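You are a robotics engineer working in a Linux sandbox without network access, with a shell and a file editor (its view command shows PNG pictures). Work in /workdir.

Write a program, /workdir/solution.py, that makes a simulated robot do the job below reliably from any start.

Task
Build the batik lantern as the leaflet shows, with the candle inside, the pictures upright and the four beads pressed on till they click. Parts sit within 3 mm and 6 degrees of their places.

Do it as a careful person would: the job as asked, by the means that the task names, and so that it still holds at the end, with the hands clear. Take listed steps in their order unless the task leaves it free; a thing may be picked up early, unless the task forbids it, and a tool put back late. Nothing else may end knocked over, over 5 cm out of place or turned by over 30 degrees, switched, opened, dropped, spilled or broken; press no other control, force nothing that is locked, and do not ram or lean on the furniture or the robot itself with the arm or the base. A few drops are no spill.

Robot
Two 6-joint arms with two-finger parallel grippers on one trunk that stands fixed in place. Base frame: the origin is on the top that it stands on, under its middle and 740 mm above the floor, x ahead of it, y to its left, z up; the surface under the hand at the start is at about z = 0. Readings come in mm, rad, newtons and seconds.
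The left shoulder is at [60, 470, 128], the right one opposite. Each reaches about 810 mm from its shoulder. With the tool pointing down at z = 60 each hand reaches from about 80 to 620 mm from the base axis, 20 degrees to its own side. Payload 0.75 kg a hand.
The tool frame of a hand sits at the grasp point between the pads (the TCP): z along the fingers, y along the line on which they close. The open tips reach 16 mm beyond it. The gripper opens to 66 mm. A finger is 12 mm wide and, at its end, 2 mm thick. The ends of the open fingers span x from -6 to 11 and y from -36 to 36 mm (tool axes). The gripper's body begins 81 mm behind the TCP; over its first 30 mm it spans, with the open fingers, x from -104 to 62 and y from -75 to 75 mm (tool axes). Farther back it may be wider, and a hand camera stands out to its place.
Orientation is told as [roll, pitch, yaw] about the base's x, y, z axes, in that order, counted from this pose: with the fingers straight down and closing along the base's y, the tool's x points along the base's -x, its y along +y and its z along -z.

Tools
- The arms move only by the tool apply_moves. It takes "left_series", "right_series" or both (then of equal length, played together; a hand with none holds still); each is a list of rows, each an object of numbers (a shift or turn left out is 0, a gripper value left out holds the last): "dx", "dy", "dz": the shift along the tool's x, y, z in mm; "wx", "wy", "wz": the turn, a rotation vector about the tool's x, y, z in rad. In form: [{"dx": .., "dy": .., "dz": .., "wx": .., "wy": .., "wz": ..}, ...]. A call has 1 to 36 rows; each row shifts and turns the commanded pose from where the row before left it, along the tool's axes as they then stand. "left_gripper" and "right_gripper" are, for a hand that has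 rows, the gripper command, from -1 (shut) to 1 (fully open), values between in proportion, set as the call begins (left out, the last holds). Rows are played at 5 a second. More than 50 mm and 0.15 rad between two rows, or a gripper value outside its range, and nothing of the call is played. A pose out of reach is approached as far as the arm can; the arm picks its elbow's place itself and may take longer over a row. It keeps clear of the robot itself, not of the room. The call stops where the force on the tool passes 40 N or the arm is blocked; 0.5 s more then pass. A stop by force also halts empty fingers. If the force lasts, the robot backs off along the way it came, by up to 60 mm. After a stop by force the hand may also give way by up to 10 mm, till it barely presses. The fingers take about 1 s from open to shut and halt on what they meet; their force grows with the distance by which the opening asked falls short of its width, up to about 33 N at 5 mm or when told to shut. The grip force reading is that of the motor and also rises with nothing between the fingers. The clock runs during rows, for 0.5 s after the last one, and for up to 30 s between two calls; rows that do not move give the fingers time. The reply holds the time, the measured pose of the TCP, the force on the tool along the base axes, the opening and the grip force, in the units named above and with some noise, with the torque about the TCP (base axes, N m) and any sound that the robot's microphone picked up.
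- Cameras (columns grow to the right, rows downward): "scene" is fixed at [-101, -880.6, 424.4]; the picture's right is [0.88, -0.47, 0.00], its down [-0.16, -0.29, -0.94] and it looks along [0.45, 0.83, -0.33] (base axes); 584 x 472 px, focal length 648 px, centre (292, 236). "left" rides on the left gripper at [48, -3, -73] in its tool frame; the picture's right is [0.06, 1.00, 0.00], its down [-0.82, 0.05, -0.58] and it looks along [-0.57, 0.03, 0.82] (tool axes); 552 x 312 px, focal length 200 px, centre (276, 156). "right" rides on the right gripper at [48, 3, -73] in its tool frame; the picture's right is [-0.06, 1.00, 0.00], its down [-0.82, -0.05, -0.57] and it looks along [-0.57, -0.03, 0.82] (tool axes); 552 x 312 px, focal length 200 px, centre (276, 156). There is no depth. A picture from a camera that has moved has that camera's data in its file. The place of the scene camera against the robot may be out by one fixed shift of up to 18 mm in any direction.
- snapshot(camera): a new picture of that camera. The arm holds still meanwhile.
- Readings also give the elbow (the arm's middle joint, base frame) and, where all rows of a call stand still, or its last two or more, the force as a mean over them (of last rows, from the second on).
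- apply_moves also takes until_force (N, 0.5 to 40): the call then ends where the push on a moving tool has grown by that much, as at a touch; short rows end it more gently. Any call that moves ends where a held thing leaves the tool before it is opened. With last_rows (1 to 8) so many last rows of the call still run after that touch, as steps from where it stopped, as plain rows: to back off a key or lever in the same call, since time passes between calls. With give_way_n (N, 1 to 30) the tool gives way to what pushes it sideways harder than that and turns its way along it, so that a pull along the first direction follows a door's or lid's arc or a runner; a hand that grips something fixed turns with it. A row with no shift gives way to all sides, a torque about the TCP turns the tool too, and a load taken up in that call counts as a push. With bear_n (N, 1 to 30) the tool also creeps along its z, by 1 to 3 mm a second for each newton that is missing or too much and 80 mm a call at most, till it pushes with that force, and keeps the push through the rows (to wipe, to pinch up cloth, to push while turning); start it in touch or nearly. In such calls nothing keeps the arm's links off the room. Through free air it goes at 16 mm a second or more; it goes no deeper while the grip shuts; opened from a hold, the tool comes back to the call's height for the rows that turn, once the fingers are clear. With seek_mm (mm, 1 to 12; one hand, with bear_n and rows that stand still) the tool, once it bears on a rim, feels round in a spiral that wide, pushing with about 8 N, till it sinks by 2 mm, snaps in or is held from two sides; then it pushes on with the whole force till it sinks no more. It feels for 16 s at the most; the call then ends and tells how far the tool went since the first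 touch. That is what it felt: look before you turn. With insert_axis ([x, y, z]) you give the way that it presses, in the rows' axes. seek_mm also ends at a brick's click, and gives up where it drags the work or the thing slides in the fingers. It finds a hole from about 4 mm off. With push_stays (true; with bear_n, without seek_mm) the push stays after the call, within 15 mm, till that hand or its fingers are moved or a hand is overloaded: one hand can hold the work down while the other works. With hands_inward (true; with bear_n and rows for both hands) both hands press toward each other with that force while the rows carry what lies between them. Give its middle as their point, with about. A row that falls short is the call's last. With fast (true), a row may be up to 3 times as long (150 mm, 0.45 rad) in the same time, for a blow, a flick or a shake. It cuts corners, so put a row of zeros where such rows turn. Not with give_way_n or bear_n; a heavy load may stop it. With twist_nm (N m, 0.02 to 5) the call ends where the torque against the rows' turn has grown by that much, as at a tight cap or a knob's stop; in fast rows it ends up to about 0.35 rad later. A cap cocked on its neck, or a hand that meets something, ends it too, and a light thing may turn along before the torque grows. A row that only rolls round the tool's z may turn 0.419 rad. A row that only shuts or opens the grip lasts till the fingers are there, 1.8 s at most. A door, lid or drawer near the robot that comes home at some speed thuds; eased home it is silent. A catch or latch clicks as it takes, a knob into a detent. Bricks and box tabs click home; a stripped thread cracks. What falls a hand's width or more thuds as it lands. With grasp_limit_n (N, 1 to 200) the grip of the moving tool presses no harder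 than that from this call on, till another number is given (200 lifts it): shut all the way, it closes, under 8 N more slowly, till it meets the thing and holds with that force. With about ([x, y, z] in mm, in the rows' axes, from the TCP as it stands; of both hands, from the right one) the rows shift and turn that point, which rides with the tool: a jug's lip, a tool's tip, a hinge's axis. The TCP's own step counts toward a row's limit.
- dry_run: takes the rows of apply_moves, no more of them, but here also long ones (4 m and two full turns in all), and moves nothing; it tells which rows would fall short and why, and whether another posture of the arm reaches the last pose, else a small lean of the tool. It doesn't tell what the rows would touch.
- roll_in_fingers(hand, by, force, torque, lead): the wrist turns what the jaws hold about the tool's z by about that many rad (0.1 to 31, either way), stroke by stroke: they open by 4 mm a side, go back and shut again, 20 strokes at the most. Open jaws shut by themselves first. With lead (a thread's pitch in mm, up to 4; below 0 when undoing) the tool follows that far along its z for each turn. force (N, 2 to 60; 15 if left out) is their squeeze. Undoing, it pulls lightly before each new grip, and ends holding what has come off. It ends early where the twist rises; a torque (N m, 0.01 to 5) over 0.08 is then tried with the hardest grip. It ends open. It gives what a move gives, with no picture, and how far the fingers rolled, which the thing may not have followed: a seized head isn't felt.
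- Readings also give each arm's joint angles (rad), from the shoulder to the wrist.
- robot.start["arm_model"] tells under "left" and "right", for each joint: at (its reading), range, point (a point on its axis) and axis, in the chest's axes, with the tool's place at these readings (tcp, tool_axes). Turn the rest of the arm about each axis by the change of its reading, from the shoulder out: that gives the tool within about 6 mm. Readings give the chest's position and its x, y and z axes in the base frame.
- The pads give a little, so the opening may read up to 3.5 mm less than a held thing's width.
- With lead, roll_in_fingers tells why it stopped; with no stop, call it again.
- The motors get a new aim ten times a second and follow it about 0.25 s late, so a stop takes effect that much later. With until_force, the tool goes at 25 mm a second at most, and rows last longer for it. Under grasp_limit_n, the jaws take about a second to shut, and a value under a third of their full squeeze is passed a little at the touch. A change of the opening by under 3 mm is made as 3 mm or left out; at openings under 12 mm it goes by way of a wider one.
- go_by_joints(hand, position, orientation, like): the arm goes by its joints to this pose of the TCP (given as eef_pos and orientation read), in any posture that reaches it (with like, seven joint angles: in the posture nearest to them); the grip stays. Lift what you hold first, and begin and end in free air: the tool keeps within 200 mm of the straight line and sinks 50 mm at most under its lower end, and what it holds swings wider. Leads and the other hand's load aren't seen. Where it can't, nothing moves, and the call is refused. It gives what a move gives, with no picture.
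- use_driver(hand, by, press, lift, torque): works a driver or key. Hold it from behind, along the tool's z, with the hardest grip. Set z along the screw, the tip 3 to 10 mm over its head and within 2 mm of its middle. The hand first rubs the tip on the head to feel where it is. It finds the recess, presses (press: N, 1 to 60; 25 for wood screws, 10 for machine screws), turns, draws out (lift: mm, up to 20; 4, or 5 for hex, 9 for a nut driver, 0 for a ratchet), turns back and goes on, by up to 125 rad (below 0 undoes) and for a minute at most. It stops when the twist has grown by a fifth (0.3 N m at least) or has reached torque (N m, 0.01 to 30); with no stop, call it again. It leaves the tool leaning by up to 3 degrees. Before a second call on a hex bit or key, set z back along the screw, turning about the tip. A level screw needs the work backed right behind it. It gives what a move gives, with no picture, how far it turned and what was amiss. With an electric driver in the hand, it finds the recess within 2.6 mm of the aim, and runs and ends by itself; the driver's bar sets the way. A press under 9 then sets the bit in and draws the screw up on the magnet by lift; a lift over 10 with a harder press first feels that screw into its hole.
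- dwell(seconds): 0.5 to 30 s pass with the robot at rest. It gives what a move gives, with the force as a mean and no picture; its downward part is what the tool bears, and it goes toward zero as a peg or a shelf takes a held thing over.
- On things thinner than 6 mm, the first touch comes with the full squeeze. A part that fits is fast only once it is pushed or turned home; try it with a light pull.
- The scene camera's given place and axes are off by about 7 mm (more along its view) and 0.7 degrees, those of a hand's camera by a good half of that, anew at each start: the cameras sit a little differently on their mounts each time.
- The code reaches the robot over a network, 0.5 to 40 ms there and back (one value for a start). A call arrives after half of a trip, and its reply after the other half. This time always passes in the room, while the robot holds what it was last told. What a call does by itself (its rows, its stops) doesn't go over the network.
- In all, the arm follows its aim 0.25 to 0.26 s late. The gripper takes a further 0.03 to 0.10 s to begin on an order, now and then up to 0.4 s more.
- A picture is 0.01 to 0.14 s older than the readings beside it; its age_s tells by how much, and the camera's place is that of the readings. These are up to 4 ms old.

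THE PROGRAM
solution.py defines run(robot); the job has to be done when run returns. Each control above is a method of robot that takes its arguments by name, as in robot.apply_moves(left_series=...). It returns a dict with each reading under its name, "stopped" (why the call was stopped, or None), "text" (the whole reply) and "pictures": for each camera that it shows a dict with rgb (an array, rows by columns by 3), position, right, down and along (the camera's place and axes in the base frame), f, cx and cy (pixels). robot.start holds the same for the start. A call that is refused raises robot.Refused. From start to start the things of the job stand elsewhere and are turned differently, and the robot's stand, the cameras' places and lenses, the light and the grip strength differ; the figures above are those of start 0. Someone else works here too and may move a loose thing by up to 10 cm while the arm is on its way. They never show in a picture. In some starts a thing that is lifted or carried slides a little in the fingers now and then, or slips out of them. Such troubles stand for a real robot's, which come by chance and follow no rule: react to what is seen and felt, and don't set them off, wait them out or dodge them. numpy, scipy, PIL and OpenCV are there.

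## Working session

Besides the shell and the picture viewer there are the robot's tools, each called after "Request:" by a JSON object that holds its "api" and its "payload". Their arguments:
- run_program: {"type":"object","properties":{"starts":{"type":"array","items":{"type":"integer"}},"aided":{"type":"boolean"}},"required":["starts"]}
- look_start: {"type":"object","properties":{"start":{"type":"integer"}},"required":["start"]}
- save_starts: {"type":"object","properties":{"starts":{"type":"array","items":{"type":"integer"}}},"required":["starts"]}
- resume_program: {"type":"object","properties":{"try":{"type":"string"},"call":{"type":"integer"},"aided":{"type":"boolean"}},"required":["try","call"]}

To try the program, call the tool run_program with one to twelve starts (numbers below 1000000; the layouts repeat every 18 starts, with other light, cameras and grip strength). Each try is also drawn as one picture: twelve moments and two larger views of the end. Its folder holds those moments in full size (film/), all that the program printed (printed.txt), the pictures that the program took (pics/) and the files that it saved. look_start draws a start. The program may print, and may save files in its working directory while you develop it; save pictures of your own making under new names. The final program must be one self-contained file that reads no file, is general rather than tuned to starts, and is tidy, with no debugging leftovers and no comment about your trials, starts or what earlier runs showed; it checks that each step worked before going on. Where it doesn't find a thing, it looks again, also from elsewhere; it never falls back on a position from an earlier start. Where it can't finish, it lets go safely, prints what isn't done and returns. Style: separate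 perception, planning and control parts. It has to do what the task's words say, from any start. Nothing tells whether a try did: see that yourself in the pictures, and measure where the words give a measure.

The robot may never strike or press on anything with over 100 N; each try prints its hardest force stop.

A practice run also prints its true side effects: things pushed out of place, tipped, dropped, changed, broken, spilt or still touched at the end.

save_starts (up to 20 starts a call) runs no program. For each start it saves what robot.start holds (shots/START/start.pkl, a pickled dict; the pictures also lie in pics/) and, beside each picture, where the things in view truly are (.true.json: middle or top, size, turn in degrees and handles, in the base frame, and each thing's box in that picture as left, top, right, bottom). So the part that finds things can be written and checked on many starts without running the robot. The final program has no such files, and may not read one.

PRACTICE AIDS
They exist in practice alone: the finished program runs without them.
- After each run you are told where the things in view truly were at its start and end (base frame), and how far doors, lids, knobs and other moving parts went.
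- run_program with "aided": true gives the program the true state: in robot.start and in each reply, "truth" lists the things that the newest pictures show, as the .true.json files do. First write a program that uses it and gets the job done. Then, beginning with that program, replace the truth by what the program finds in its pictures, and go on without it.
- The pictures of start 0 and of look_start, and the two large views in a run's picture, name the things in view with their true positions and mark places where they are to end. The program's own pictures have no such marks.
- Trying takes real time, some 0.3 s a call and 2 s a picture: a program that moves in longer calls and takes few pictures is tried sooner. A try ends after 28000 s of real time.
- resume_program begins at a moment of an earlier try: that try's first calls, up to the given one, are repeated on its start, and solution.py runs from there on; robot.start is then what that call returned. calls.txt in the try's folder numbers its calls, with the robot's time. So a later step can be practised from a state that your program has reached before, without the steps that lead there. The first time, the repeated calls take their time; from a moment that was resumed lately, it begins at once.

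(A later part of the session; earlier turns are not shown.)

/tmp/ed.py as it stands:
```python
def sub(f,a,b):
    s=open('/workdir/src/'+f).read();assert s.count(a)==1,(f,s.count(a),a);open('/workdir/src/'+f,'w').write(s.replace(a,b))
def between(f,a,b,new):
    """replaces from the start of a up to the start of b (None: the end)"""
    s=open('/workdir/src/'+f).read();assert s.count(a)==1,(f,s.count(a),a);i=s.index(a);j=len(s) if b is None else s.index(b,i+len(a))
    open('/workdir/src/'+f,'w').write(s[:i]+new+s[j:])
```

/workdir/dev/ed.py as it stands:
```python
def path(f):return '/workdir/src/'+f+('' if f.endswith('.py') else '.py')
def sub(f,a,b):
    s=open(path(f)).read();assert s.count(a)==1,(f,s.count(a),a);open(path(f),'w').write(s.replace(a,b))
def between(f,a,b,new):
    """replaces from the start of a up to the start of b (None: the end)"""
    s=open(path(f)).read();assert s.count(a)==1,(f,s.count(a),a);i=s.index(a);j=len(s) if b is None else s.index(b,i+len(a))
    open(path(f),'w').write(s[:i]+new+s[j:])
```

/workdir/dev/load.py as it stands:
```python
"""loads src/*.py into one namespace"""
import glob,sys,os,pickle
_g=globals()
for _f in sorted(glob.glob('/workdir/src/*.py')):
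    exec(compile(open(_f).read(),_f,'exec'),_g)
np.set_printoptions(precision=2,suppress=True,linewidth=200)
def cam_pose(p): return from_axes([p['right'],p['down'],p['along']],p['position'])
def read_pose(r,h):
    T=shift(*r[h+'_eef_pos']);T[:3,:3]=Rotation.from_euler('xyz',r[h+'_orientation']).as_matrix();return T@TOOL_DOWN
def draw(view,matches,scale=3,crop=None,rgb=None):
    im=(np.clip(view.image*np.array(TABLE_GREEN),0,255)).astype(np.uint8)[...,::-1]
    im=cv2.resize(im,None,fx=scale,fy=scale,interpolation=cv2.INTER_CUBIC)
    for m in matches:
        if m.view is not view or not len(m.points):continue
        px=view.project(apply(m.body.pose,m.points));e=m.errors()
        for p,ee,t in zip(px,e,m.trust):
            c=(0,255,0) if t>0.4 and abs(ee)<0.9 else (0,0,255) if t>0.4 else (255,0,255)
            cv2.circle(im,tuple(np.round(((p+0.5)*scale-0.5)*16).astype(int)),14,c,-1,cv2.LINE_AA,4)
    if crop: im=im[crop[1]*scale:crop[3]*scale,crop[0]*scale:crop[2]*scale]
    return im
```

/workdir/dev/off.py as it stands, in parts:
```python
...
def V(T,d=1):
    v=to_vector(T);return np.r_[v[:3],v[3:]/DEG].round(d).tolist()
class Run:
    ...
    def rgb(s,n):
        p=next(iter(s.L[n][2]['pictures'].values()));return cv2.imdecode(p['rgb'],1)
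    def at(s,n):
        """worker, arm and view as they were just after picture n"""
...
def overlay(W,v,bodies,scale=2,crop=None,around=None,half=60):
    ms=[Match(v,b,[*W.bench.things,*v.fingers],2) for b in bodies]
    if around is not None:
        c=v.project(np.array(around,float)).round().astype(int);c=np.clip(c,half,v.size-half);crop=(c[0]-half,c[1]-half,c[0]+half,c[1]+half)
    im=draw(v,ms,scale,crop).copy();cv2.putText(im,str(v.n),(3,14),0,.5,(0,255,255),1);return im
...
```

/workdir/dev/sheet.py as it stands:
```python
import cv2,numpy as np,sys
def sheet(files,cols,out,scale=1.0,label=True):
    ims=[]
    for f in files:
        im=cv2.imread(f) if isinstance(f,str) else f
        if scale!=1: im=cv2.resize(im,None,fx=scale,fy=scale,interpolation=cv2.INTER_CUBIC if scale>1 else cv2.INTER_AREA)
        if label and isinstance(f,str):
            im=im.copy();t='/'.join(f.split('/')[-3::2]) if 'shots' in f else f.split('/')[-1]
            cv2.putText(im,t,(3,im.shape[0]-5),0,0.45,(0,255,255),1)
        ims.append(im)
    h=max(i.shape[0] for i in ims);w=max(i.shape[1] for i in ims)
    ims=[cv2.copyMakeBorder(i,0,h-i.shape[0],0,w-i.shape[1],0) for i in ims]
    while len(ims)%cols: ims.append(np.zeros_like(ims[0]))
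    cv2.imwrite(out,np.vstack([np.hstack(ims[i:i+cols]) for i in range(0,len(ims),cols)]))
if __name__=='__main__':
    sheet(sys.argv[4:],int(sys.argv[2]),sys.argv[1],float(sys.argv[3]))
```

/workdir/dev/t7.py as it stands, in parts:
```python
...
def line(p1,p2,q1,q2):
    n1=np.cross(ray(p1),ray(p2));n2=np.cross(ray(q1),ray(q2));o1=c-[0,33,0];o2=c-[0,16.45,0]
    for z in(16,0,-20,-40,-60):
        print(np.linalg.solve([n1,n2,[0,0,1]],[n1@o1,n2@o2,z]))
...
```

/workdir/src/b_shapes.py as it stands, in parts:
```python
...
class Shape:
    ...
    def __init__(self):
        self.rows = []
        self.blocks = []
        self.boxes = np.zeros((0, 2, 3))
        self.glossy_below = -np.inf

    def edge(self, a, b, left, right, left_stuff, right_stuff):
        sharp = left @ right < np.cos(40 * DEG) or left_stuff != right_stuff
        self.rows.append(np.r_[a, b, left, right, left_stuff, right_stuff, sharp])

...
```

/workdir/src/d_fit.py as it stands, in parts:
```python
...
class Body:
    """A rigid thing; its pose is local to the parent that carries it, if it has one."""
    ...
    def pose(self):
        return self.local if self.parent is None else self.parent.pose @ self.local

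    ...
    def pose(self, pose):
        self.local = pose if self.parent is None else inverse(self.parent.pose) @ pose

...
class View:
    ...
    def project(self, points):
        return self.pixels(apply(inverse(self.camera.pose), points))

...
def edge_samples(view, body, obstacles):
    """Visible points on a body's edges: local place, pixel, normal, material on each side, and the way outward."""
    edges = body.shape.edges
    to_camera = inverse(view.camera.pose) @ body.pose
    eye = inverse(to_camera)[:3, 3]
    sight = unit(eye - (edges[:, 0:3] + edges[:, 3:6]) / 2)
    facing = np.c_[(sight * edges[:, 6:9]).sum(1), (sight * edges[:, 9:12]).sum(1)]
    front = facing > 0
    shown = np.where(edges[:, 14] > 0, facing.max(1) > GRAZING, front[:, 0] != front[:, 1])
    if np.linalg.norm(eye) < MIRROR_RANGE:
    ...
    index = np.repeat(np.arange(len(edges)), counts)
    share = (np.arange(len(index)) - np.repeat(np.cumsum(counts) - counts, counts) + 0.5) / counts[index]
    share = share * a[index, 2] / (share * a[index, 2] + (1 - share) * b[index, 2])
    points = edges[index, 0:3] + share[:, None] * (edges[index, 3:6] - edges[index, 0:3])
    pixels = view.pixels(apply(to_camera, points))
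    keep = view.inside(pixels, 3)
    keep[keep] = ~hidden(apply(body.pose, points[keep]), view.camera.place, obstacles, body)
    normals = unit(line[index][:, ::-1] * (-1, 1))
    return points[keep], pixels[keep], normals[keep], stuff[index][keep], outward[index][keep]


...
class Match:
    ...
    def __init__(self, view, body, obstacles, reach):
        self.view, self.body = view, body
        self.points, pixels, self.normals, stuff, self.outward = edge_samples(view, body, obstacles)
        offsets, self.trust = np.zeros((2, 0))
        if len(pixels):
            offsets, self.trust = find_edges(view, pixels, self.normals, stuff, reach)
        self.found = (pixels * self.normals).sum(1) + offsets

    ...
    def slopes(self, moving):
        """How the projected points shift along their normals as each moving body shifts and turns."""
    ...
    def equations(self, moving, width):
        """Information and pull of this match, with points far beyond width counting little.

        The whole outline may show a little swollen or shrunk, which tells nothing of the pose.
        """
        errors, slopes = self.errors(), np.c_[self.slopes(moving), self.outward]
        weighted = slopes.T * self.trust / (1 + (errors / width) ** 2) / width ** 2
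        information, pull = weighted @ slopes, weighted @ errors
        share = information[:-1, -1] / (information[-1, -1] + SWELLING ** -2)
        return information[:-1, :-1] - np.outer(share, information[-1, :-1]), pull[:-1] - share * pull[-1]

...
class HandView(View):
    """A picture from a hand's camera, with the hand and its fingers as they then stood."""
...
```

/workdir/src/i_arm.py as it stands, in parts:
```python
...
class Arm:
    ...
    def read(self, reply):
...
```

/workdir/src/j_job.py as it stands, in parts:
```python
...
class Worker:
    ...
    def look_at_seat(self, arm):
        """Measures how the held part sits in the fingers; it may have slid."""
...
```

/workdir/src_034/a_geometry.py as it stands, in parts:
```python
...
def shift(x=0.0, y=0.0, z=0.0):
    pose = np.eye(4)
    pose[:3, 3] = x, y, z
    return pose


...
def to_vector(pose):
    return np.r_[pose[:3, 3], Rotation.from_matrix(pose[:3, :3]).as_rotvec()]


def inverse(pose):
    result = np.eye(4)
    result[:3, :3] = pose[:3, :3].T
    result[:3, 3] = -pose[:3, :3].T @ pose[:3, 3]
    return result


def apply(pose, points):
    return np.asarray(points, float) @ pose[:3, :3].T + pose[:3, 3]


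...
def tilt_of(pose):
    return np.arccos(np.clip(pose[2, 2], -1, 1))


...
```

```bash
cd /workdir/dev && cat off.py; export OMP_NUM_THREADS=1 OPENBLAS_NUM_THREADS=1
```

```text
"""offline access to traced runs"""
from load import *
import io
from sheet import sheet
def V(T,d=1):
    v=to_vector(T);return np.r_[v[:3],v[3:]/DEG].round(d).tolist()
class Run:
    def __init__(s,name):
        s.name=name;s.L=pickle.load(open(f'/workdir/runs/{name}/log.pkl','rb'));s.S=pickle.load(open(f'/workdir/runs/{name}/states.pkl','rb'))
    def rgb(s,n):
        p=next(iter(s.L[n][2]['pictures'].values()));return cv2.imdecode(p['rgb'],1)
    def at(s,n):
        """worker, arm and view as they were just after picture n"""
        n=max(k for k in s.S if k<=n)
        class Un(pickle.Unpickler):
            def persistent_load(u,k):return SHAPES.get(k)
        arms,B,seats=Un(io.BytesIO(s.S[n])).load();side=s.L[n][1]['camera'];a=arms[side=='right']
        B.calibration=Calibration([k.linkage for k in arms])
        W=Worker.__new__(Worker);W.arms,W.bench,W.seats=arms,B,seats;W.planner=Planner(arms,B)
        v=HandView({**s.L[n][2]['pictures'][side],'rgb':s.rgb(n)},a.linkage,a.joints,a.hand,a.mount,a.opening);v.n=n;v.truth=s.L[n][2].get('truth',[]);a.look=lambda:v
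        return W,a,v
def overlay(W,v,bodies,scale=2,crop=None,around=None,half=60):
    ms=[Match(v,b,[*W.bench.things,*v.fingers],2) for b in bodies]
    if around is not None:
        c=v.project(np.array(around,float)).round().astype(int);c=np.clip(c,half,v.size-half);crop=(c[0]-half,c[1]-half,c[0]+half,c[1]+half)
    im=draw(v,ms,scale,crop).copy();cv2.putText(im,str(v.n),(3,14),0,.5,(0,255,255),1);return im
if __name__=='__main__':
    r=Run(sys.argv[1]);ims=[]
    for n in map(int,sys.argv[2:]):
        W,a,v=r.at(n);ims.append(overlay(W,v,W.bench.things,1.4 if False else 2))
    sheet(ims,2,'/workdir/v/a.png',0.7)
```

```bash
cd /workdir/dev && export OMP_NUM_THREADS=1 OPENBLAS_NUM_THREADS=1; cat > t49.py <<'E'
from off import *
r=Run(sys.argv[1]);ims=[]
for n in map(int,sys.argv[2:]):
    W,a,v=r.at(n);b=a.held
    ims.append(overlay(W,v,[b],3,(130,0,430,312)));W.look_at_seat(a);print(V(a.seat.local));ims.append(overlay(W,v,[b],3,(130,0,430,312)))
sheet(ims,2,'/workdir/v/a.png',0.9)
E
python t49.py 039_start11 522
```

```text
[5.5, 0.7, 2.9, -0.3, -0.2, -0.1]
```

View /workdir/v/a.png

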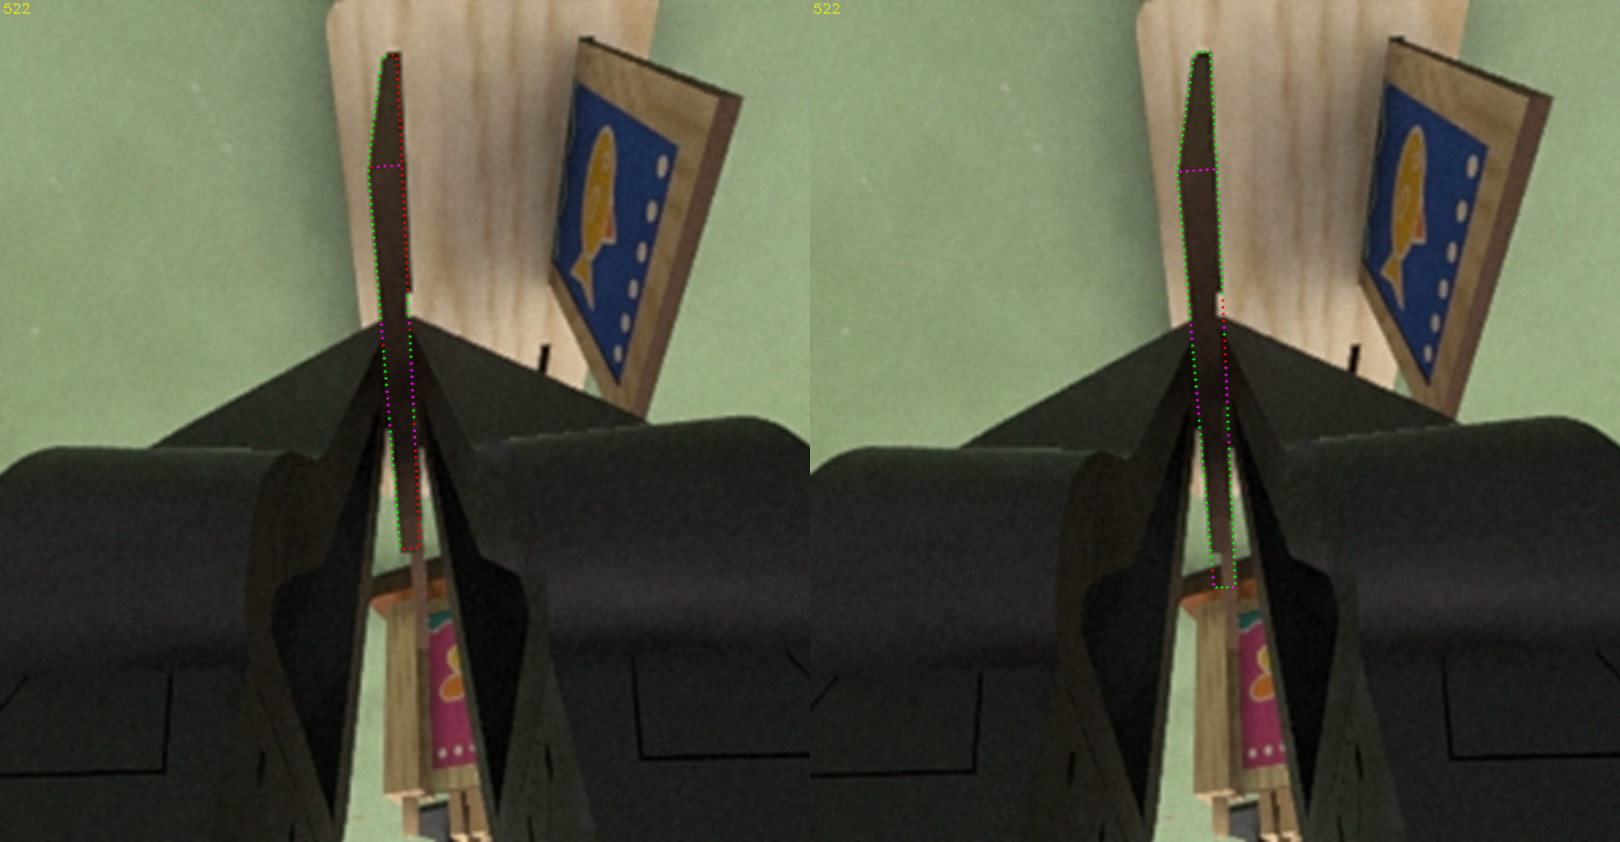

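```bash
cd /workdir/dev && export OMP_NUM_THREADS=1 OPENBLAS_NUM_THREADS=1; cat > t50.py <<'E'
"""collect held-pane looks"""
from off import *
import re,glob
out=[]
for d in sorted(glob.glob('/workdir/runs/03[4579]_start*')):
    name=d.split('/')[-1]
    if not os.path.exists(d+'/states.pkl'):continue
    r=Run(name);fresh=False;seq=None
    L=open(d+'/trace.txt').read().split('\n')
    for i,l in enumerate(L):
        w=l.split()
        if len(w)<2:continue
        if w[1]=='taken' or 'REGRIP' in l:fresh=True
        if w[1]=='seat':
            n=int(w[0]);W,a,v=r.at(n)
            if 'pane' not in a.held.name:continue
            T=[t for t in v.truth if t['name']==a.held.name]
            if not T:continue
            c=apply(a.held.pose,(0,0,52));t=min(T,key=lambda t:np.linalg.norm(c-t['centre']))
            off=None
            for m in L[i+1:i+3]:
                if ' look base' in m or 'look pane rack' in m:off=np.array(eval(re.search(r'err(\[.*?\])',m)[1]),float) if 'err' in m else None;break
            if fresh:seq=[];out.append(seq);fresh=False
            pic={**r.L[n][2]['pictures'][a.side],'rgb':r.rgb(n)}
            seq.append(dict(run=name,n=n,pic=pic,hand=a.hand.local,mount=a.mount,opening=a.opening,seat=a.seat.local,local=a.held.local,kind=a.held.name,truth=t,off=off))
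pickle.dump(out,open('panes.pkl','wb'));print(len(out),sum(map(len,out)))
E
python t50.py; python - <<'E'
import pickle
o=pickle.load(open('/workdir/dev/panes.pkl','rb'));print(o[0][0]['truth'])
E
```

```text
113 522
{'name': 'flower pane', 'centre': [152.0, -42.0, 215.0], 'size': [73.0, 4.0, 104.0], 'yaw': -60.0, 'tilt': 2, 'foot_top_z': [163.0, 268.0]}
```

```bash
cd /workdir/dev && export OMP_NUM_THREADS=1 OPENBLAS_NUM_THREADS=1; cp -r ../src ../src_039; python - <<'E'
from ed import *
sub('b_shapes','''        self.glossy_below = -np.inf
''','''        self.glossy_below = -np.inf
        self.edge_worth = np.inf    # the points along one edge count as so many at most
''')
sub('d_fit','''    """Visible points on a body's edges: local place, pixel, normal, material on each side, and the way outward."""''','''    """Visible points on a body's edges: local place, pixel, normal, material on each side, way outward, and edge."""''')
sub('d_fit','''stuff[index][keep], outward[index][keep]
''','''stuff[index][keep], outward[index][keep], index[keep]
''')
sub('d_fit','''        self.points, pixels, self.normals, stuff, self.outward = edge_samples(view, body, obstacles)
''','''        self.points, pixels, self.normals, stuff, self.outward, edge = edge_samples(view, body, obstacles)
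        self.worth = np.minimum(body.shape.edge_worth / np.bincount(edge)[edge], 1)
''')
sub('d_fit','''weighted = slopes.T * self.trust / (1''','''weighted = slopes.T * self.trust * self.worth / (1''')
E
cat > t51.py <<'E'
from off import *
S=pickle.load(open('panes.pkl','rb'))
def run(label,show=False):
    E=[];J=[]
    for seq in S:
        seat=seq[0]['seat']
        for d in seq:
            class A:pass
            a=A();hand=Body('hand',local=d['hand']);a.seat=Body('seat',local=seat,parent=hand);a.held=Body(d['kind'],SHAPES[d['kind']],d['local'],a.seat)
            v=HandView(d['pic'],None,None,hand,d['mount'],d['opening']);a.look=lambda:v
            W=Worker.__new__(Worker);W.bench=A();W.bench.things=[a.held];W.look_at_seat(a)
            J.append(to_vector(inverse(seat)@a.seat.local));seat=a.seat.local
            if d['off'] is None:continue
            P=a.held.pose;e=(apply(P,(0,0,52))-d['truth']['centre']-d['off']*(1,1,0))@P[:3,:3]
            E.append((*e,tilt_of(P)/DEG-d['truth']['tilt']))
            if show and (abs(e[0])>2.2 or abs(e[2])>2.5 or abs(E[-1][3])>2):print('   ',d['run'],d['n'],np.round(E[-1],1),V(seat),d['truth']['tilt'])
    E=np.array(E);J=np.abs(J)*(1,1,1,57,57,57)
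    print(label,'rms',np.sqrt((E**2).mean(0)),'>2.5:',(abs(E)>2.5).sum(0),'of',len(E),'jitter',np.median(J,0),np.percentile(J,90,0),flush=True)
if __name__=='__main__':
  for w in sys.argv[1:]:
    for k in('flower pane','fish pane'):SHAPES[k].edge_worth=float(w.strip('s'))
    run(w,'s' in w)
E
(python t51.py infs 6 > /tmp/a.txt & python t51.py 3 1.5 > /tmp/b.txt; wait); cat /tmp/a.txt /tmp/b.txt
```

```text
    034_start17 439 [ 0.2  0.2 -0.3  2.1] [3.5, -0.0, 11.8, -0.0, -8.9, -0.1] 4
    034_start17 449 [-0.4 -0.6 -0.6  2.1] [3.8, -0.0, 11.6, -0.1, -9.1, -0.1] 1
    034_start17 468 [ 0.9  0.4 -0.8  2.3] [3.4, -0.0, 12.0, -0.1, -13.7, -0.2] 3
    034_start35 248 [-0.1 -0.3  4.7  0.8] [4.4, 0.1, 12.5, 0.3, -0.7, 0.2] 1
    034_start35 253 [-1.2  0.8  9.3  0.4] [5.0, 0.2, 8.5, 0.3, -0.9, 0.2] 0
    034_start35 256 [-0.8 -0.   6.2  1.1] [4.6, 0.2, 11.1, 0.3, -0.7, 0.2] 0
    034_start35 259 [-0.4  0.6  3.8  0.2] [4.4, 0.1, 12.9, 0.3, -0.6, 0.2] 1
    034_start35 263 [-0.6  0.4  7.4  0.6] [4.7, 0.2, 10.5, 0.4, -0.8, 0.3] 0
    034_start35 267 [-0.8  0.6  6.7  0.5] [4.7, 0.2, 10.8, 0.4, -0.8, 0.3] 0
    034_start35 269 [-0.1 -0.4  4.8  1.1] [4.5, 0.1, 11.8, 0.4, -0.7, 0.2] 0
    035_start19 259 [-0.6  0.  10.1 -0.6] [5.0, 0.4, 8.0, 0.4, -0.6, 0.1] 1
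    035_start19 264 [-1.9  0.6 13.7 -0.9] [5.3, 0.5, 4.7, 0.5, -0.7, 0.2] 1
    035_start19 266 [-1.6  0.8 16.  -0.9] [5.5, 0.6, 3.4, 0.5, -0.8, 0.2] 1
    035_start19 268 [-1.9  0.  16.   0.5] [5.4, 0.6, 2.8, 0.5, -0.8, 0.1] 0
    035_start19 270 [-1.2  0.3 16.5 -0.8] [5.6, 0.7, 1.9, 0.5, -1.1, 0.2] 1
    035_start20 256 [-2.6  0.6  2.  -0.7] [4.8, 0.1, 9.6, -0.2, 0.5, 0.1] 1
    035_start20 263 [-4.9  0.7  2.7 -0.3] [5.2, 0.2, 8.9, -0.5, 1.1, 0.2] 1
    035_start20 265 [-3.8 -0.1  1.5 -0.6] [5.0, 0.1, 9.3, -0.3, 0.7, 0.2] 1
    035_start20 270 [-3.4  0.4  1.   1.5] [4.7, 0.1, 9.7, -0.2, 0.4, 0.1] 0
    035_start23 278 [-2.3  0.   0.1  0.3] [4.8, -0.1, 12.7, 0.1, 0.3, 0.1] 0
    035_start24 414 [-2.5  0.2  0.9 -0.9] [4.8, -0.0, 11.4, 0.1, 0.3, 0.2] 1
    035_start24 421 [-2.5  0.4  1.9  0.4] [5.0, 0.1, 10.6, -0.0, 0.6, 0.2] 0
    035_start24 423 [-2.4  1.1  1.9  0.3] [5.0, 0.0, 11.1, -0.1, 0.7, 0.2] 0
    035_start24 425 [-2.4  0.2  1.2 -0.7] [4.9, -0.0, 11.7, 0.0, 0.5, 0.2] 1
    035_start24 427 [-2.5 -0.4  0.7  0.1] [5.0, 0.0, 11.3, -0.0, 0.5, 0.2] 0
    035_start25 297 [-2.5  1.2  5.8 -0.4] [5.8, 0.2, 13.8, -0.0, -1.0, -0.2] 1
    035_start25 302 [-1.6  0.8  3.1 -0. ] [4.9, 0.1, 15.8, 0.0, -0.2, -0.1] 1
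    035_start25 365 [ 2.7 -0.8  0.  -0.4] [3.4, -0.2, 11.7, -0.0, 0.2, -0.2] 1
    035_start26 384 [-1.4  0.6  6.7 -0.2] [5.0, 0.4, 10.9, 0.2, -0.6, -0.0] 1
    035_start27 447 [ 1.8  2.1 -3.3  0.6] [2.4, -0.3, -4.1, -0.1, 0.7, 0.0] 0
    035_start27 451 [ 1.2  0.4 -2.7  0.4] [2.5, -0.1, -5.9, 0.1, 0.5, -0.1] 0
    035_start30 294 [-1.4  0.2  9.9  0.5] [4.7, 0.3, 10.8, 0.2, -0.6, -0.0] 1
    035_start30 298 [ 0.5  0.3  9.4 -0.7] [4.7, 0.2, 12.3, 0.3, -0.6, 0.0] 1
    035_start30 302 [-0.8 -0.2  8.6 -1. ] [4.6, 0.1, 13.3, 0.3, -0.5, 0.0] 1
    035_start30 304 [-0.2 -0.5  7.9 -1. ] [4.6, 0.1, 13.6, 0.3, -0.5, -0.0] 1
    035_start30 306 [-0.1 -1.   7.5  0.1] [4.6, 0.1, 13.8, 0.3, -0.5, -0.0] 0
    037_start39 588 [-2.5  0.3 11.2  0.3] [5.8, 0.1, 7.7, 0.3, -0.6, -0.2] 0
    037_start39 590 [-1.7 -0.1 12.2 -1. ] [5.8, 0.1, 6.8, 0.4, -0.8, -0.2] 1
    039_start11 382 [-2.5 -0.1  3.   0.1] [3.6, 0.1, 9.0, -0.0, 0.3, 0.1] 1
    039_start11 386 [-2.5 -0.6  2.5  2.1] [2.4, 0.1, 9.0, -0.1, 2.3, 0.2] 0
    039_start11 388 [-4.6 -0.   2.8  3. ] [2.9, 0.1, 8.2, -0.2, 3.2, 0.2] 0
    039_start11 392 [-4.7 -0.1  3.7  3. ] [3.2, 0.0, 7.9, 0.1, 3.2, 0.2] 0
    039_start11 394 [-5.9  0.3  4.2  3.4] [3.3, 0.1, 7.6, -0.2, 3.6, 0.2] 0
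    039_start11 396 [-4.6 -1.2  4.1  3.5] [3.0, 0.0, 8.0, 0.1, 3.4, 0.2] 0
    039_start11 399 [-5.2 -0.2  3.8  3.5] [3.6, 0.2, 7.3, -0.3, 3.8, 0.2] 0
    039_start11 403 [-4.2 -0.6  3.6  2.9] [2.6, 0.0, 8.3, -0.0, 3.4, 0.2] 1
    039_start11 406 [-6.2 -0.   3.7  3.5] [3.2, 0.1, 7.7, -0.2, 3.7, 0.2] 0
    039_start11 414 [ -6.8  -0.3  -3.8 -12.2] [0.3, -0.2, 13.7, 0.1, -8.8, 0.3] 22
    039_start11 416 [-2.5  0.1 -7.4 -8.4] [-1.8, -0.3, 15.8, 0.1, -12.5, 0.3] 22
    039_start11 430 [-6.3  0.7  5.4 -0.2] [4.1, 0.2, 8.1, -0.1, -0.3, 0.1] 1
    039_start11 452 [-5.7  1.  -4.8 -0.3] [-7.3, -0.1, 17.3, -0.1, -0.0, 0.4] 1
    039_start11 522 [-1.9  1.1  9.  -0.5] [5.5, 0.7, 2.9, -0.3, -0.2, -0.1] 1
    039_start11 537 [-5.1 -0.2  3.6  2.3] [2.7, 0.1, 8.8, -0.1, 2.7, 0.2] 1
    039_start11 543 [-8.   0.9  4.8 -5.6] [2.9, 0.1, 7.2, -0.1, -10.6, 0.3] 19
    039_start11 545 [-4.6  1.7  1.5 -3.5] [1.9, 0.1, 8.4, -0.1, -13.4, 0.2] 20
    039_start11 559 [-3.6 -0.   2.4  1.9] [-0.2, 0.0, 10.7, 0.1, 2.2, 0.2] 1
    039_start11 568 [-3.4  1.7  3.3 -0.6] [-0.6, 0.0, 10.4, -0.1, 3.6, 0.1] 2
    039_start11 570 [-4.5  0.9  3.5 -1.4] [-0.1, 0.0, 10.2, 0.0, 2.6, 0.2] 2
infs rms [1.38 0.71 2.3  0.97] >2.5: [23  0 42 11] of 521 jitter [0.12 0.02 0.21 0.04 0.16 0.03] [0.62 0.12 1.3  0.17 0.76 0.12]
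6 rms [1.7  0.7  2.07 1.57] >2.5: [30  0 50 18] of 521 jitter [0.12 0.02 0.17 0.04 0.14 0.03] [0.67 0.12 1.01 0.17 0.73 0.13]
3 rms [2.1  0.68 2.27 1.91] >2.5: [41  1 51 18] of 521 jitter [0.11 0.02 0.16 0.03 0.14 0.03] [0.69 0.11 1.05 0.15 0.71 0.14]
1.5 rms [3.57 0.74 4.1  5.57] >2.5: [70  1 64 29] of 521 jitter [0.11 0.02 0.16 0.03 0.15 0.03] [0.65 0.1  1.   0.15 0.7  0.14]
```

```bash
cd /workdir/dev && export OMP_NUM_THREADS=1 OPENBLAS_NUM_THREADS=1; cat > t52.py <<'E'
from off import *
S=pickle.load(open('panes.pkl','rb'));ims=[]
for arg in sys.argv[1:]:
    run,n=arg.split(':');d=[d for q in S for d in q if d['run']==run and d['n']==int(n)][0]
    hand=Body('hand',local=d['hand']);seat=Body('seat',local=d['seat'],parent=hand);b=Body(d['kind'],SHAPES[d['kind']],d['local'],seat)
    v=HandView(d['pic'],None,None,hand,d['mount'],d['opening'])
    e=apply(b.pose,(0,0,52))-d['truth']['centre']-d['off']*(1,1,0);e=b.pose[:3,:3]@((e@b.pose[:3,:3])*(1,0,1));b.pose=shift(*-e)@b.pose
    im=draw(v,[],4,(240,0,300,215)).copy()
    for p in [(x,0,z) for x in(-36.5,36.5) for z in(0,104)]:
        u=((v.project(apply(b.pose,p))+0.5-(240,0))*4).astype(int);cv2.line(im,(0,u[1]),(40,u[1]),(0,255,255),1)
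    cv2.putText(im,arg,(2,850),0,.5,(0,255,255),1);ims.append(im)
cv2.imwrite('/workdir/v/a.png',np.hstack(ims))
E
python t52.py 035_start19:259 035_start19:266 034_start35:253 035_start30:294 039_start11:394 039_start11:430 037_start39:588
```

```text
(no output)
```

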